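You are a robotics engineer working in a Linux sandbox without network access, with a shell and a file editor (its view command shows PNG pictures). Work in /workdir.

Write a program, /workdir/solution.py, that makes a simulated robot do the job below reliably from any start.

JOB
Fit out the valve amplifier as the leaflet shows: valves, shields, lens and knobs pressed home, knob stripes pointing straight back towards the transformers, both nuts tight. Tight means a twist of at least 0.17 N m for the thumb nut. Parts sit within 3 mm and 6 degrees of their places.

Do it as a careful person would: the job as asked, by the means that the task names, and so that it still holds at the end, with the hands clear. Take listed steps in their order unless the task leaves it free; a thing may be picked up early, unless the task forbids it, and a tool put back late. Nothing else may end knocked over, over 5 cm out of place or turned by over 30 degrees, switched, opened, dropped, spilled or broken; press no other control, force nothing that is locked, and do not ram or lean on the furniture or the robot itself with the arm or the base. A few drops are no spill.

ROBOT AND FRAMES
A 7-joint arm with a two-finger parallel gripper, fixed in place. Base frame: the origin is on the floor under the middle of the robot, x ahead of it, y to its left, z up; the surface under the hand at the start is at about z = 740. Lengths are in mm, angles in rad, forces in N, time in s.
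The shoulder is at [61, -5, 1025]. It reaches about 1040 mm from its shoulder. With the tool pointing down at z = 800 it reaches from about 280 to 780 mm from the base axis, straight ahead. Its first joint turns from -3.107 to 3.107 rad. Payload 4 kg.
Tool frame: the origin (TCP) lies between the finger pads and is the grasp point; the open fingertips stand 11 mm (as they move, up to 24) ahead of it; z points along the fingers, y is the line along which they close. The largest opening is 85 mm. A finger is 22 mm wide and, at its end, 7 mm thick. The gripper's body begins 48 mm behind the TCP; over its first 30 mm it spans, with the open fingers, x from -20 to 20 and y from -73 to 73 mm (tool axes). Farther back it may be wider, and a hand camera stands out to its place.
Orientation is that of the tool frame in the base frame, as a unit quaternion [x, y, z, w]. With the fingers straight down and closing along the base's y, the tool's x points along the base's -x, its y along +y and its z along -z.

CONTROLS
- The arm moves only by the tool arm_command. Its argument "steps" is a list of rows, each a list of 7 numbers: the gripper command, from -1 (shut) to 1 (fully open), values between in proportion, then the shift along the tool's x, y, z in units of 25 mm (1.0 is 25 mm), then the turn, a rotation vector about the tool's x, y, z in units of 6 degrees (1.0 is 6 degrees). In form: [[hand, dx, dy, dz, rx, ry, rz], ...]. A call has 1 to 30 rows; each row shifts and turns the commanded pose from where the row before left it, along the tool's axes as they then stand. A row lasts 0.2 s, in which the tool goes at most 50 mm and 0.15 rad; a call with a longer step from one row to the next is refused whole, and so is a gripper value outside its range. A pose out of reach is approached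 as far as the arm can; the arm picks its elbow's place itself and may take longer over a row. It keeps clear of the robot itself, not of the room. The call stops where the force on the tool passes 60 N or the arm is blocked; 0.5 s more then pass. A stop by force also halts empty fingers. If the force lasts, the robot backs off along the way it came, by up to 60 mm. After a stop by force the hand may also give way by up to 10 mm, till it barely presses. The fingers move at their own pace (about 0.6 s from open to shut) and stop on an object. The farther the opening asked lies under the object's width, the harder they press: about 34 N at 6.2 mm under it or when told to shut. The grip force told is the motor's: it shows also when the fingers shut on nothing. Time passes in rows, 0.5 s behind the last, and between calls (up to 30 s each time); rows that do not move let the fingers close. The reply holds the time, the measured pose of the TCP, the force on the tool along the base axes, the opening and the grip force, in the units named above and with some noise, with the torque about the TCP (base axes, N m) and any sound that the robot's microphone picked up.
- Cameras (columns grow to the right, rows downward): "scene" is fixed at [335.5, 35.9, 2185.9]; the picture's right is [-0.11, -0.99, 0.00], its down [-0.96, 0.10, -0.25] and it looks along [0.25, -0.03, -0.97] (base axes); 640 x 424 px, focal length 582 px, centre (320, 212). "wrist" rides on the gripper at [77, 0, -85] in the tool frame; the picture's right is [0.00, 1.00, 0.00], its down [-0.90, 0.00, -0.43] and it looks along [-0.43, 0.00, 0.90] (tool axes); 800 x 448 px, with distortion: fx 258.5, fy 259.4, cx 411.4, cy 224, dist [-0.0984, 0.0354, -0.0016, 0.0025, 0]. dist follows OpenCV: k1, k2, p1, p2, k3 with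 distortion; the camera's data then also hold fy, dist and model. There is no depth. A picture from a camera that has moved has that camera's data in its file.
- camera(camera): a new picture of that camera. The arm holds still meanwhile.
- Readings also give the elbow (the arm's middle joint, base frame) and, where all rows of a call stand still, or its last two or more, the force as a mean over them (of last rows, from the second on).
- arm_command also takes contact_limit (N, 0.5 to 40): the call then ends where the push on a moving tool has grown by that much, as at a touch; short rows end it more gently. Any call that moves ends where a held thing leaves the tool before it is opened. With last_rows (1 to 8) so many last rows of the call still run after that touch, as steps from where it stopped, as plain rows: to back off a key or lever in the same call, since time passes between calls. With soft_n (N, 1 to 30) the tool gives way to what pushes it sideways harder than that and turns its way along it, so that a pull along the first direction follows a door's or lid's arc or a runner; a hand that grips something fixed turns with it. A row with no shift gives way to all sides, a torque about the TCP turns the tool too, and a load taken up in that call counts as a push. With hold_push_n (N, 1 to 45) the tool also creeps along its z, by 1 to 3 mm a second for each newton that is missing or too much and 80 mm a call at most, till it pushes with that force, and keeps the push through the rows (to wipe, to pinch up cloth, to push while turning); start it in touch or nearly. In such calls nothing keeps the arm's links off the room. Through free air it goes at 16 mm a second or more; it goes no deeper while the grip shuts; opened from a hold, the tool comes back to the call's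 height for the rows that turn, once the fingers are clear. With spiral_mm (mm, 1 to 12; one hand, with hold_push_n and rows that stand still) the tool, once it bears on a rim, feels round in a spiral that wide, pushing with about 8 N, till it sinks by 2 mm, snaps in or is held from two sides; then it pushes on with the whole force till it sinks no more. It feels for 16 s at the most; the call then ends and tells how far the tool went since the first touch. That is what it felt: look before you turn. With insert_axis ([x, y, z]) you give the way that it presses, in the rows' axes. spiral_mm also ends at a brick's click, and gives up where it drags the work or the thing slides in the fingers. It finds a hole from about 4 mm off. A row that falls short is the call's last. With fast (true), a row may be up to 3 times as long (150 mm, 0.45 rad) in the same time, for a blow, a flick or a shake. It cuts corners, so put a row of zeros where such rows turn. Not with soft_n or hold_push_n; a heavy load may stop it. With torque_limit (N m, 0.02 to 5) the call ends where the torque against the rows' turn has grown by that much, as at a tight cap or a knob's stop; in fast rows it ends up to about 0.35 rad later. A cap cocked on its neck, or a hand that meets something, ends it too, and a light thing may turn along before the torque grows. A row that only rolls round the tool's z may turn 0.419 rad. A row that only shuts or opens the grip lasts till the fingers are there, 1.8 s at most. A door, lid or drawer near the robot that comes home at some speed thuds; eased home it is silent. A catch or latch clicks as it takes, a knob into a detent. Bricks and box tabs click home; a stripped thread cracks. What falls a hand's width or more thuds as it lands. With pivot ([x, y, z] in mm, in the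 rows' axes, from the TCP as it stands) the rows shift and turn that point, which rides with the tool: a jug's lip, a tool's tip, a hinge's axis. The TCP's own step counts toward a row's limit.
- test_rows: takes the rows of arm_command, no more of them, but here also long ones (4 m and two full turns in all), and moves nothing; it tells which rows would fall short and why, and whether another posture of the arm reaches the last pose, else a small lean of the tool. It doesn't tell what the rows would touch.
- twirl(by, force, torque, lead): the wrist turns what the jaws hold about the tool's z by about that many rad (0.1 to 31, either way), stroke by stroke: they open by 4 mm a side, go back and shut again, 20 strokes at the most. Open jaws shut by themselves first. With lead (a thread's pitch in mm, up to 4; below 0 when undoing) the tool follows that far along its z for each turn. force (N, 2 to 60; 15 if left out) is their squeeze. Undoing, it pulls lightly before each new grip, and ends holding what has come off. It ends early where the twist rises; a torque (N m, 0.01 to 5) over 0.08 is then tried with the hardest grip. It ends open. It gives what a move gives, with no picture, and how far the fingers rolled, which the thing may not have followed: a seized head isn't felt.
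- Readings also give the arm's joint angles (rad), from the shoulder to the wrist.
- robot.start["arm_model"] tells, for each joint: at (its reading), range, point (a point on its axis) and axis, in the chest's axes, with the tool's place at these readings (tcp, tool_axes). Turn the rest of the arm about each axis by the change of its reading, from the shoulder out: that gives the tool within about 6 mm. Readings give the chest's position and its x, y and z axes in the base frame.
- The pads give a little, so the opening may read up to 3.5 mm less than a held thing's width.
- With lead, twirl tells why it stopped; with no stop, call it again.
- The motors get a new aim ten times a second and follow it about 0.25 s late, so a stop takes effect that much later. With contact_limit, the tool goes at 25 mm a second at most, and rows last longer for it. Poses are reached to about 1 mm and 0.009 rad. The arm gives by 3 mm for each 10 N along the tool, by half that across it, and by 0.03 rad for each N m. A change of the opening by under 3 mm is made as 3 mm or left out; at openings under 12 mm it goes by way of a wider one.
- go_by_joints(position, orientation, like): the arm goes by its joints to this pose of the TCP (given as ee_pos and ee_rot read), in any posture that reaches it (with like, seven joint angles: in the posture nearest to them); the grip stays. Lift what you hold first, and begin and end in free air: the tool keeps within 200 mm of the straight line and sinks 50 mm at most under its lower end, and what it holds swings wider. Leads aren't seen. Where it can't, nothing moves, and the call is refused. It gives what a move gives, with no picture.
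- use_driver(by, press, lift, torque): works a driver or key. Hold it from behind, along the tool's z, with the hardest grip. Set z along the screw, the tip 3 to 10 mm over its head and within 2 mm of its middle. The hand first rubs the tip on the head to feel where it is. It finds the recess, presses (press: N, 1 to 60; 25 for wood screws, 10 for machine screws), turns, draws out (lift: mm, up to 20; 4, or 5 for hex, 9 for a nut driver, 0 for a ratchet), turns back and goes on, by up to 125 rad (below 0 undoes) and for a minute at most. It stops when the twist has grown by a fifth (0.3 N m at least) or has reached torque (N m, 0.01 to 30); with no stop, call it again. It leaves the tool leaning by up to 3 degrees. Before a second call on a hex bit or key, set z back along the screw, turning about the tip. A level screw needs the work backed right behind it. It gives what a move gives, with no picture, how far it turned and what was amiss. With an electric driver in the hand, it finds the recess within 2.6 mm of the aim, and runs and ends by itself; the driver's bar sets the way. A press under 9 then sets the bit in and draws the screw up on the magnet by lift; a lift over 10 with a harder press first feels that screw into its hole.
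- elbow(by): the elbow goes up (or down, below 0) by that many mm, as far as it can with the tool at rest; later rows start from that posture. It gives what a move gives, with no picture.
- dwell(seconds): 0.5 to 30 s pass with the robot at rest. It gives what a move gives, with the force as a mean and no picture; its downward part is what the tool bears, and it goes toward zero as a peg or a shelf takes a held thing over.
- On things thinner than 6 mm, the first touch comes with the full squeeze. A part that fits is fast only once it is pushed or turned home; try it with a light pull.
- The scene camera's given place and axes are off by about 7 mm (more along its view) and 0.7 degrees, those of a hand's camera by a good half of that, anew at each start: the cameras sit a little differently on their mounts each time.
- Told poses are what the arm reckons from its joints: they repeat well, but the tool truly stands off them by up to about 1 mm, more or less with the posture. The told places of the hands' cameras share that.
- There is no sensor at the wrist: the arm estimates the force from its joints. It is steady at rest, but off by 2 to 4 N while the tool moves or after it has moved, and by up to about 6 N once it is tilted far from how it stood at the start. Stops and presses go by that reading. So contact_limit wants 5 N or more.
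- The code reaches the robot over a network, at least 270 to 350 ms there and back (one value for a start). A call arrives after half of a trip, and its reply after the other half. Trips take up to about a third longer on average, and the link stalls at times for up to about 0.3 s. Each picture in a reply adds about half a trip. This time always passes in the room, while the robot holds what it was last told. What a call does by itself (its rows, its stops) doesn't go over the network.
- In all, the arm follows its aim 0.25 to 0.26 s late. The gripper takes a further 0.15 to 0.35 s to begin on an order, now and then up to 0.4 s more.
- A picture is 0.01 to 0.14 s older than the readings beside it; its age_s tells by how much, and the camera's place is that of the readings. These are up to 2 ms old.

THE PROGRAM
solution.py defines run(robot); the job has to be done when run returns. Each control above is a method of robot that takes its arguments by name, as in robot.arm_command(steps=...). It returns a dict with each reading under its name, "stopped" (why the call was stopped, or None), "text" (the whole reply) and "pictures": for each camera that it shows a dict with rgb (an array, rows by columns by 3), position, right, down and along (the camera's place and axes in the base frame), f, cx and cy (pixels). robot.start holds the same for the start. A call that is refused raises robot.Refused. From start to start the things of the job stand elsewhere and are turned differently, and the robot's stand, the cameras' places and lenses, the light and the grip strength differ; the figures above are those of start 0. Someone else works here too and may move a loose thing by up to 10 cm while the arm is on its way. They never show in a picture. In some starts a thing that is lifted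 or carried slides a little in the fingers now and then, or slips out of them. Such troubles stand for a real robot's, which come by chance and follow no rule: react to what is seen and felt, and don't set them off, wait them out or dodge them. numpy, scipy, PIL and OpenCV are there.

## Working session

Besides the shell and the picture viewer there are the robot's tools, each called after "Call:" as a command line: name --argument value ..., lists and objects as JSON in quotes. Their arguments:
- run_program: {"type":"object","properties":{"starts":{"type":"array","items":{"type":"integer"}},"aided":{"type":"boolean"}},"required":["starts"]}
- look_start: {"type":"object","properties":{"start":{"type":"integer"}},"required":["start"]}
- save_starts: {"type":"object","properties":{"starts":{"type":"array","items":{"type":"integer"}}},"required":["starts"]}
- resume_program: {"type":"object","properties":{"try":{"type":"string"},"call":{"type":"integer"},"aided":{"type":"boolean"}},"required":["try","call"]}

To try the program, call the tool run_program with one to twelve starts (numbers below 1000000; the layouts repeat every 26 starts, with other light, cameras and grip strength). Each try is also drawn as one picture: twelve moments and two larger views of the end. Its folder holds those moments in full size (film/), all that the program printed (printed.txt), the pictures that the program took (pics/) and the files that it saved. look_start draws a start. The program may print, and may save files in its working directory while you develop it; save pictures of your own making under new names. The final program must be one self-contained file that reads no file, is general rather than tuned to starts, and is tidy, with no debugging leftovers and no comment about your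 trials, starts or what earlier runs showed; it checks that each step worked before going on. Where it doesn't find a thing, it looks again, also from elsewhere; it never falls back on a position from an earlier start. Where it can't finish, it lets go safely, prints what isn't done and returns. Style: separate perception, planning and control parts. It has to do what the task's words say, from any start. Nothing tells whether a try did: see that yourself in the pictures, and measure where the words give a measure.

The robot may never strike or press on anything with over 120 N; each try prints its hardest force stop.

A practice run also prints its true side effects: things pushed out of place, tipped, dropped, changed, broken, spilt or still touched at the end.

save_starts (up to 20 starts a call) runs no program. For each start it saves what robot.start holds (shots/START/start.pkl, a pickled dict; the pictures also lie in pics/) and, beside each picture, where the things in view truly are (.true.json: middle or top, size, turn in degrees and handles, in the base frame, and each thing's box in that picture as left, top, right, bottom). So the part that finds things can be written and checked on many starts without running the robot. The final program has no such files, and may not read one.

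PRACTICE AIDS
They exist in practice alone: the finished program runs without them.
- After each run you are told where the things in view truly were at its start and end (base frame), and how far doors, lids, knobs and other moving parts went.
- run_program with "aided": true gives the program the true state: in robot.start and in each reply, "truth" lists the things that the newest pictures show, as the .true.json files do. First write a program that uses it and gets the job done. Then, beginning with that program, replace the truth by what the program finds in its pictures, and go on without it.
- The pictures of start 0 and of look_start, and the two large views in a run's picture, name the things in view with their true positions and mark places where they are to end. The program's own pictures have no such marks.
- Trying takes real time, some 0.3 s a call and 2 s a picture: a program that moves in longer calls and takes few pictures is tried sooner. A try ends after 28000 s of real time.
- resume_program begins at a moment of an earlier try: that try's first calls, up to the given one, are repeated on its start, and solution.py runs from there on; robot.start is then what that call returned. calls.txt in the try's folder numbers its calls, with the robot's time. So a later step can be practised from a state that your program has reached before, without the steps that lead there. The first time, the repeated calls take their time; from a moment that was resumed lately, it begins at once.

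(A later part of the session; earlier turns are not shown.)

View /workdir/tmp/a.png

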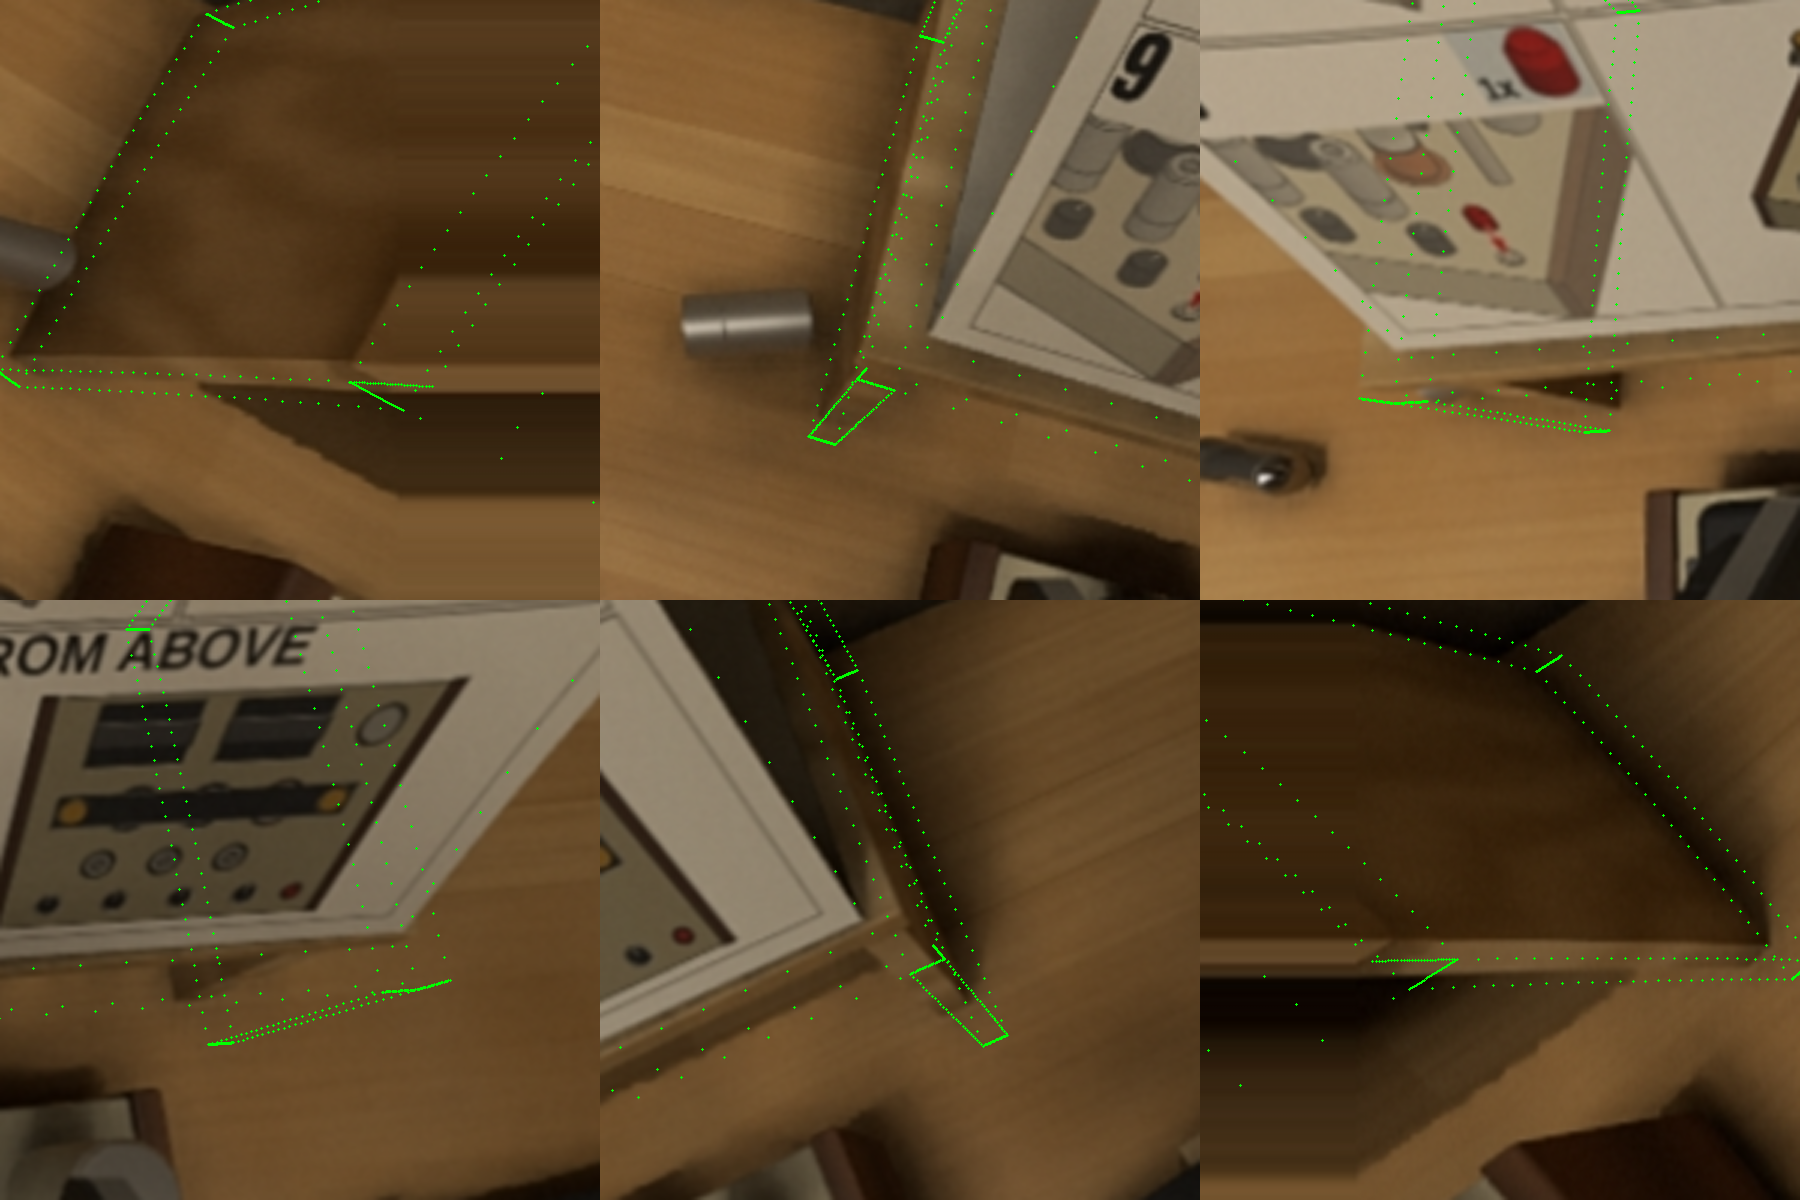

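```bash
cd /workdir && ls -la . src dev tmp | head -120
```

```text
.:
total 172
drwxr-xr-x  9 agent agent  4096 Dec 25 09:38 .
drwxr-xr-x 22 root  root   4096 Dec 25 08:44 ..
drwxr-xr-x  2 agent agent  4096 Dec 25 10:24 dev
-rw-r--r--  1 agent agent 64056 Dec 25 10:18 lib.py
drwxr-xr-x  2 agent agent  4096 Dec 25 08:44 pics
drwxr-xr-x 45 agent agent  4096 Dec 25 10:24 runs
drwxr-xr-x 28 agent agent  4096 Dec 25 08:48 shots
-rw-r--r--  1 agent agent 68785 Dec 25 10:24 solution.py
drwxr-xr-x  2 agent agent  4096 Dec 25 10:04 src
drwxr-xr-x  3 agent agent  4096 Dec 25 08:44 start0
drwxr-xr-x  2 agent agent  4096 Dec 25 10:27 tmp

dev:
total 120
drwxr-xr-x 2 agent agent 4096 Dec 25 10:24 .
drwxr-xr-x 9 agent agent 4096 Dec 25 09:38 ..
-rw-r--r-- 1 agent agent  751 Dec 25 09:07 arm7.py
-rw-r--r-- 1 agent agent 2152 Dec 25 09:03 base0.py
-rwxr-xr-x 1 agent agent  153 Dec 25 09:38 build.sh
-rw-r--r-- 1 agent agent 1539 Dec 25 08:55 cam0.py
-rw-r--r-- 1 agent agent 2080 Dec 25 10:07 data.py
-rw-r--r-- 1 agent agent 1010 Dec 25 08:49 e1.py
-rw-r--r-- 1 agent agent 1012 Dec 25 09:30 e10.py
-rw-r--r-- 1 agent agent 2179 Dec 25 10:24 e11.py
-rw-r--r-- 1 agent agent 1032 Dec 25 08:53 e2.py
-rw-r--r-- 1 agent agent  874 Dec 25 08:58 e3.py
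-rw-r--r-- 1 agent agent  896 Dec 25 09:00 e4.py
-rw-r--r-- 1 agent agent  814 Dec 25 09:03 e5.py
-rw-r--r-- 1 agent agent  798 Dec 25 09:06 e6.py
-rw-r--r-- 1 agent agent 1598 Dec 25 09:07 e7.py
-rw-r--r-- 1 agent agent  528 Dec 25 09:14 e8.py
-rw-r--r-- 1 agent agent  746 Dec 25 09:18 e9.py
-rw-r--r-- 1 agent agent 2243 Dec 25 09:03 kin0.py
-rw-r--r-- 1 agent agent 1111 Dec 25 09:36 logs.py
-rw-r--r-- 1 agent agent 1326 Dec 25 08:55 m1.py
-rw-r--r-- 1 agent agent 2440 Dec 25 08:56 m2.py
-rw-r--r-- 1 agent agent 1189 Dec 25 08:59 m3.py
-rw-r--r-- 1 agent agent  844 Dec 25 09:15 m4.py
-rw-r--r-- 1 agent agent  800 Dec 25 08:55 mont.py
-rw-r--r-- 1 agent agent 1307 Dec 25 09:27 rec.py
-rw-r--r-- 1 agent agent 1174 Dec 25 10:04 rec2.py
-rw-r--r-- 1 agent agent 1090 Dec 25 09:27 wrap.py
-rw-r--r-- 1 agent agent 2911 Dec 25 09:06 x0.py
-rw-r--r-- 1 agent agent 1460 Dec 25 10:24 x1.py

src:
total 92
drwxr-xr-x 2 agent agent  4096 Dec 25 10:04 .
drwxr-xr-x 9 agent agent  4096 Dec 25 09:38 ..
-rw-r--r-- 1 agent agent  2407 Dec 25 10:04 a1_base.py
-rw-r--r-- 1 agent agent  3142 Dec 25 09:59 a2_things.py
-rw-r--r-- 1 agent agent  5256 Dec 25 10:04 a3_parts.py
-rw-r--r-- 1 agent agent 12787 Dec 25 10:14 b1_view.py
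-rw-r--r-- 1 agent agent 10017 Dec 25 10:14 b2_parts.py
-rw-r--r-- 1 agent agent  9793 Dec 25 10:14 b3_room.py
-rw-r--r-- 1 agent agent  4427 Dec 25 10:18 c1_kin.py
-rw-r--r-- 1 agent agent 13910 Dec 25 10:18 c2_plan.py
-rw-r--r-- 1 agent agent  2317 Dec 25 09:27 d_control.py

tmp:
total 211464
drwxr-xr-x 2 agent agent     4096 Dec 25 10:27 .
drwxr-xr-x 9 agent agent     4096 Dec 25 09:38 ..
-rw-r--r-- 1 agent agent  1498038 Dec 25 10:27 a.png
-rw-r--r-- 1 agent agent 77345399 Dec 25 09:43 acc.pkl
-rw-r--r-- 1 agent agent  3755180 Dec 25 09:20 b.png
-rw-r--r-- 1 agent agent  5134423 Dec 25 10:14 bench0.pkl
-rw-r--r-- 1 agent agent  5134423 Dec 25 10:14 bench1.pkl
-rw-r--r-- 1 agent agent  5134426 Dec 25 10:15 bench10.pkl
-rw-r--r-- 1 agent agent  5134430 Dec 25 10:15 bench11.pkl
-rw-r--r-- 1 agent agent  5134425 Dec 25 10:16 bench12.pkl
-rw-r--r-- 1 agent agent  5134429 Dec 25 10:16 bench13.pkl
-rw-r--r-- 1 agent agent  5134424 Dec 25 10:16 bench14.pkl
-rw-r--r-- 1 agent agent  5134438 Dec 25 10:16 bench15.pkl
-rw-r--r-- 1 agent agent  5134428 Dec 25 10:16 bench16.pkl
-rw-r--r-- 1 agent agent  5134424 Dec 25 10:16 bench18.pkl
-rw-r--r-- 1 agent agent  5134428 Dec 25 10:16 bench19.pkl
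-rw-r--r-- 1 agent agent  5134422 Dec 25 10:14 bench2.pkl
-rw-r--r-- 1 agent agent  5134421 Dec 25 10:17 bench20.pkl
-rw-r--r-- 1 agent agent  5134431 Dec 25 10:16 bench21.pkl
-rw-r--r-- 1 agent agent  5134421 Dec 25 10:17 bench22.pkl
-rw-r--r-- 1 agent agent  5134427 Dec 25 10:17 bench23.pkl
-rw-r--r-- 1 agent agent  5134429 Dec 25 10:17 bench24.pkl
-rw-r--r-- 1 agent agent  5134415 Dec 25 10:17 bench25.pkl
-rw-r--r-- 1 agent agent  5134414 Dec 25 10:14 bench3.pkl
-rw-r--r-- 1 agent agent  5134429 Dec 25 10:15 bench4.pkl
-rw-r--r-- 1 agent agent  5134424 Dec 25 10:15 bench5.pkl
-rw-r--r-- 1 agent agent  5134424 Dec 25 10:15 bench6.pkl
-rw-r--r-- 1 agent agent  5134421 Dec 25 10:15 bench7.pkl
-rw-r--r-- 1 agent agent  5134423 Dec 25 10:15 bench8.pkl
-rw-r--r-- 1 agent agent  5134428 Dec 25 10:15 bench9.pkl
-rw-r--r-- 1 agent agent  2474110 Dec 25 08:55 c.png
-rw-r--r-- 1 agent agent      523 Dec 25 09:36 c.py
-rw-r--r-- 1 agent agent     3002 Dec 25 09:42 cal.pkl
-rw-r--r-- 1 agent agent      356 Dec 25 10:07 cal0.pkl
-rw-r--r-- 1 agent agent      356 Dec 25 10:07 cal1.pkl
-rw-r--r-- 1 agent agent      356 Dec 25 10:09 cal10.pkl
-rw-r--r-- 1 agent agent      356 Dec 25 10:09 cal11.pkl
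-rw-r--r-- 1 agent agent      356 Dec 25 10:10 cal12.pkl
-rw-r--r-- 1 agent agent      356 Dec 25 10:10 cal13.pkl
-rw-r--r-- 1 agent agent      356 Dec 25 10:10 cal14.pkl
-rw-r--r-- 1 agent agent      356 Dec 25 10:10 cal15.pkl
-rw-r--r-- 1 agent agent      356 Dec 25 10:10 cal16.pkl
-rw-r--r-- 1 agent agent      356 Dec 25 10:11 cal18.pkl
-rw-r--r-- 1 agent agent      356 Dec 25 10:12 cal19.pkl
-rw-r--r-- 1 agent agent      356 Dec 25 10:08 cal2.pkl
-rw-r--r-- 1 agent agent      356 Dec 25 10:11 cal20.pkl
-rw-r--r-- 1 agent agent      356 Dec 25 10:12 cal21.pkl
-rw-r--r-- 1 agent agent      356 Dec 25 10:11 cal22.pkl
-rw-r--r-- 1 agent agent      356 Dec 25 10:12 cal23.pkl
-rw-r--r-- 1 agent agent      356 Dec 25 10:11 cal24.pkl
-rw-r--r-- 1 agent agent      356 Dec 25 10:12 cal25.pkl
-rw-r--r-- 1 agent agent      356 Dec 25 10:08 cal3.pkl
-rw-r--r-- 1 agent agent      356 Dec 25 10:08 cal4.pkl
-rw-r--r-- 1 agent agent      356 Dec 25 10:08 cal5.pkl
-rw-r--r-- 1 agent agent      356 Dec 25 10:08 cal6.pkl
-rw-r--r-- 1 agent agent      356 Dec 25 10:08 cal7.pkl
```

```bash
cd /workdir && cat src/a1_base.py src/a2_things.py src/a3_parts.py
```

```text
"""Fits out the valve amplifier: valves, shields, guard, nuts, knobs and lens.

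The file has five parts: descriptions of the things, perception, planning, control and the job.
Lengths are in mm and forces in N; angles are in rad unless a name or a comment says degrees.
"""
import functools
import itertools
import math
from dataclasses import dataclass, field, replace

import cv2
import numpy as np
from scipy.optimize import least_squares
from scipy.spatial.transform import Rotation

# ======================================================================================
# Geometry and descriptions of the things
# ======================================================================================

X, Y, Z = np.eye(3)


def unit(v):
    v = np.asarray(v, float)
    return v / np.maximum(np.linalg.norm(v, axis=-1, keepdims=True), 1e-12)


def heading(angle):
    return np.array([math.cos(angle), math.sin(angle), 0.0])


def bearing(v):
    return math.atan2(v[1], v[0])


def wrap(angle):
    return (angle + math.pi) % math.tau - math.pi


def turn(axis, angle):
    """Rotation matrices about one axis; the angle may be an array."""
    x, y, z = axis
    cross = np.array([[0, -z, y], [z, 0, -x], [-y, x, 0]])
    angle = np.asarray(angle, float)[..., None, None]
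    return np.eye(3) + np.sin(angle) * cross + (1 - np.cos(angle)) * (cross @ cross)


def axes_from(z, x):
    """The frame with this z axis whose x axis is nearest to the given one."""
    z = unit(z)
    x = unit(x - np.dot(x, z) * z)
    return np.column_stack([x, np.cross(z, x), z])


def angle_between(a, b):
    return math.acos(np.clip(np.dot(unit(a), unit(b)), -1, 1))


class Pose:
    """A rigid placement: rotation matrix R and position p."""

    def __init__(self, R, p):
        self.R, self.p = np.asarray(R, float), np.asarray(p, float)

    def __matmul__(self, other):
        return Pose(self.R @ other.R, self.R @ other.p + self.p)

    def __call__(self, points):
        return np.asarray(points, float) @ self.R.T + self.p

    def inverse(self):
        return Pose(self.R.T, -self.R.T @ self.p)

    def shifted(self, by):
        return Pose(self.R, self.p + by)

    def turned(self, rotation_vector, about):
        R = Rotation.from_rotvec(rotation_vector).as_matrix()
        return Pose(R @ self.R, about + R @ (self.p - about))

    @property
    def axis(self):
        return self.R[:, 2]


# ---- The hand, in the tool frame ----

FULL_OPENING = 85.0
PAD_WIDTH, PAD_LENGTH = 22.0, 37.5
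CAMERA_ON_HAND = Pose(axes_from([-0.43, 0, 0.9027], Y), [77, 0, -85])


def fingertip(opening):
    """How far the fingertips stand ahead of the TCP; they swing forward as they shut."""
    return 24 - 57.15 * (0.995 - math.sqrt(1 - ((opening / 2 - 5.6) / 57.15) ** 2))


def finger_pieces(opening):
    """One finger as lofts between rectangles (z, x from, x to, y from, y to); the pad comes first."""
    y, z = opening / 2, fingertip(opening)
    crank = -62 - 0.27 * opening
    return [((z, -11, 11, y, y + 7), (z - PAD_LENGTH, -11, 11, y, y + 7)),
            ((z - 6, -7.5, 7.5, y + 7, y + 13), (z - 38, -7.5, 7.5, y + 7, y + 13)),
            ((z - 36, -14, 14, y, y + 14), (z - 46, -19, 19, y, y + 30)),
            ((z - 46, -14, 14, y + 17, y + 31), (crank + 3, -14, 14, 52, 68)),
            ((z - 46, -19, 19, y, y + 14), (-77, -19, 19, 6, 20))]


HAND_PIECES = [((-48, -20, 20, -22, 22), (-75, -30, 30, -42, 42)),
               ((-66, -14, 14, -68, 68), (-93, -14, 14, -68, 68)),
               ((-75, -30, 30, -42, 42), (-100, -38, 38, -42, 42))]
WRIST_PIECES = [((-100, -38, 38, -36, 36), (-310, -45, 45, -43, 43)),
                ((-83, -55, -35, -17, 17), (-118, -55, -35, -17, 17)),
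                ((-82, 66, 90, -14, 14), (-110, 66, 99, -14, 14)),
                ((-105, 45, 85, -14, 14), (-128, 37, 70, -14, 14)),
                ((-143, 37, 78, -46, 46), (-167, 37, 78, -46, 46))]


def loft_points(piece, spacing=1000.0):
    """Points on the surface of a loft; with a wide spacing, just its corners."""
    front, back = np.array(piece, float)
    sizes = abs(front[0] - back[0]), max(front[2] - front[1], back[2] - back[1]), front[4] - front[3]
    grid = np.array(list(itertools.product(*(np.linspace(0, 1, math.ceil(s / spacing) + 1) for s in sizes))))
    t, u, v = grid[np.any((grid == 0) | (grid == 1), axis=1)].T
    z, x0, x1, y0, y1 = (front + np.outer(t, back - front)).T
    return np.column_stack([x0 + u * (x1 - x0), y0 + v * (y1 - y0), z])


def both_sides(points):
    return np.vstack([points, points * [1, -1, 1]])


# ---- The amplifier: origin in the middle of its deck, x to the right, y to the back ----

TABLE_Z = 740.0
DECK_HEIGHT = 52.0
RINGS = [(-62, 12), (0, 12), (62, 12)]
COLLARS = [(-75, -42), (-15, -42), (45, -42)]
DIALS = [(-108, -85), (-46, -85), (16, -85), (78, -85)]
POSTS = [(-112, 12), (112, 12)]
LAMP = (124, -85)
TRANSFORMERS = [(-70, 77), (30, 77)]
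DECK_BLOCKS = [(TRANSFORMERS, 41, 26, 67), ([(113, 76)], 16, 16, 61), (POSTS, 6, 6, 94), (POSTS, 3, 3, 110),
               (COLLARS, 12, 12, 12), (DIALS + [LAMP], 4, 4, 13)]      # places, half sizes and height


# ---- The valve rack: origin in the middle of its top ----

RACK_SIZE = (200.0, 110.0, 18.0)
RACK_HOLES = [(x, 30, 10.5) for x in (-77.5, -15.5, 46.5)] + [(x, -30, 7) for x in (-46.5, 15.5, 77.5)]


# ---- The leaflet leans back on a riser: origin in the middle of its lower edge, y to the back ----

RISER_Z = 850.0
LEAFLET_SIZE = (420.0, 193.0, 265.0)
BENCH_DEPTH = 545.0         # the table before the leaflet

# ---- The parts: each has its origin in its middle and its z axis towards its top ----


@dataclass(frozen=True, eq=False)
class Kind:
    name: str
    places: list            # where on the deck the parts of this kind belong
    seat: float             # height of a fitted part's middle over the deck
    profile: list           # (height, radius, colour up to the next entry), from the bottom up
    width: float            # between the pads
    hold: tuple             # the stretch of the body that the pads may touch
    anchors: tuple          # points of that stretch to aim the fingers at
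    sunk: float             # when it is fitted, there is no room for fingers below this height
    lying: tuple = None     # if it rests on its side: height of its middle and rise of its axis
    engage: float = 12.0    # how far over its seat it may first touch
    push: float = 24.0      # the force that takes it home
    yaws: tuple = tuple(np.radians(np.arange(0, 360, 15)))      # how it may be turned when fitted

    @property
    def foot(self):
        return self.profile[0][0]

    @property
    def top(self):
        return self.profile[-1][0]

    @property
    def radius(self):
        return max(r for _, r, _ in self.profile)

    @property
    def rise(self):
        return self.engage + 10


OUTPUT = Kind("output valve", RINGS[:2], 37,
              [(-47.5, 0, "pins"), (-47.5, 9, "pins"), (-37, 9, "black"), (-37, 16, "black"), (-15.5, 16, "black"),
               (-15.5, 15, "glass"), (36, 15, "dome"), (42, 12, "dome"), (46, 7, "dome"), (47.5, 0, None)],
              31.0, hold=(-14, 36), anchors=(-4, 4, 12, 20, 28), sunk=-30, lying=(15.4, -0.02), push=28)
RECTIFIER = Kind("rectifier valve", RINGS[2:], 39,
                 [(-49.5, 0, "pins"), (-49.5, 9, "pins"), (-38.5, 9, "orange"), (-38.5, 15, "orange"),
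                  (-15, 15, "glass"), (-6, 15.5, "glass"), (12, 19, "glass"), (33, 14, "glass"), (39, 14, "dome"),
                  (46, 9.5, "dome"), (49.5, 0, None)],
                 38.5, hold=(5, 19), anchors=(8, 12, 16), sunk=-30, lying=(18.0, 0.087), push=28)
SMALL = Kind("small valve", COLLARS, 21,
             [(-27.5, 0, "pins"), (-27.5, 6.5, "pins"), (-20.5, 6.5, "pins"), (-20.5, 10, "glass"), (20, 10, "dome"),
              (24, 7.5, "dome"), (26.5, 4, "dome"), (27.5, 0, None)],
             20.5, hold=(-20, 20), anchors=(-8, 0, 4, 8, 12), sunk=-7, lying=(10.0, 0.0))
SHIELD = Kind("valve shield", COLLARS, 27, [(-27, 0, "hollow"), (-27, 14, "steel"), (27, 14, "steel"), (27, 0, None)],
              28.5, hold=(-27, 27), anchors=(-12, -4, 4, 10, 16), sunk=-13, lying=(14.0, 0.0), engage=49)
GUARD = Kind("valve guard", [(0, 12)], 97, [(-3, 15, "black"), (3, 15, None)],
             30.0, hold=(-100, 100), anchors=(-88, -45, -31, -14, 0, 14, 31, 45, 88), sunk=-20, engage=16, push=8,
             yaws=(0, math.pi))
NUT = Kind("thumb nut", POSTS, 107, [(-7, 0, "brass"), (-7, 12.5, "brass"), (7, 12.5, "brass"), (7, 0, None)],
           24.7, hold=(-7, 7), anchors=(-4, 0, 4), sunk=-7, push=8)
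KNOB = Kind("knob", DIALS, 11, [(-8.5, 0, "black"), (-8.5, 11.3, "black"), (8.5, 11.3, "black"), (8.5, 0, None)],
            22.4, hold=(-8.5, 8.5), anchors=(-4, 0, 4), sunk=-9, yaws=(math.pi / 2,))
LENS = Kind("lamp lens", [LAMP], 10, [(-8, 0, "red"), (-8, 8.5, "red"), (2, 8.5, "red"), (6, 6, "red"), (8, 0, None)],
            16.5, hold=(-8, 3), anchors=(-5, -2, 1), sunk=-8)
LEAFLET_ORDER = [OUTPUT, RECTIFIER, SMALL, SHIELD, GUARD, NUT, KNOB, LENS]
GUARD_HALF_LENGTH, GUARD_REST_HEIGHT = 127.0, 14.0


def resting_pose(kind, x, y, yaw):
    """A part's pose at rest on the table. The yaw is that of its top if it lies, else that of its x axis."""
    if kind.lying:
        height, rise = kind.lying
        return Pose(turn(Z, yaw) @ turn(Y, math.pi / 2 - rise), [x, y, TABLE_Z + height])
    return Pose(turn(Z, yaw), [x, y, TABLE_Z - kind.foot + (GUARD_REST_HEIGHT if kind is GUARD else 0)])


@dataclass(eq=False)
class Part:
    kind: Kind
    pose: Pose
    score: float = 0.0


@functools.cache
def surface(kind, spacing=1.5):
    """Points all over a part, with their outward normals, the areas they stand for and their colours."""
    if kind is GUARD:
        points = loft_points([(z, -GUARD_HALF_LENGTH, GUARD_HALF_LENGTH, -15, 15) for z in (-3, 3)], spacing)
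        normals = unit(np.trunc(points / [GUARD_HALF_LENGTH, 15, 3]))
        return points, normals, np.full(len(points), spacing ** 2), np.full(len(points), "black")
    rows, colours = [], []
    for (s0, r0, colour), (s1, r1, _) in itertools.pairwise(kind.profile):
        length = math.hypot(s1 - s0, r1 - r0)
        rings = math.ceil(length / spacing)
        for t in (np.arange(rings) + 0.5) / rings:
            s, r = s0 + t * (s1 - s0), r0 + t * (r1 - r0)
            count = math.ceil(math.tau * r / spacing)
            for a in (np.arange(count) + len(rows) * 0.38) * math.tau / count:
                rows.append([*(r * heading(a) + s * Z), *((s1 - s0) * heading(a) + (r0 - r1) * Z) / length,
                             math.tau * r / count * length / rings])
            colours += [colour] * count
    rows = np.array(rows)
    return rows[:, :3], rows[:, 3:6], rows[:, 6], np.array(colours)
```

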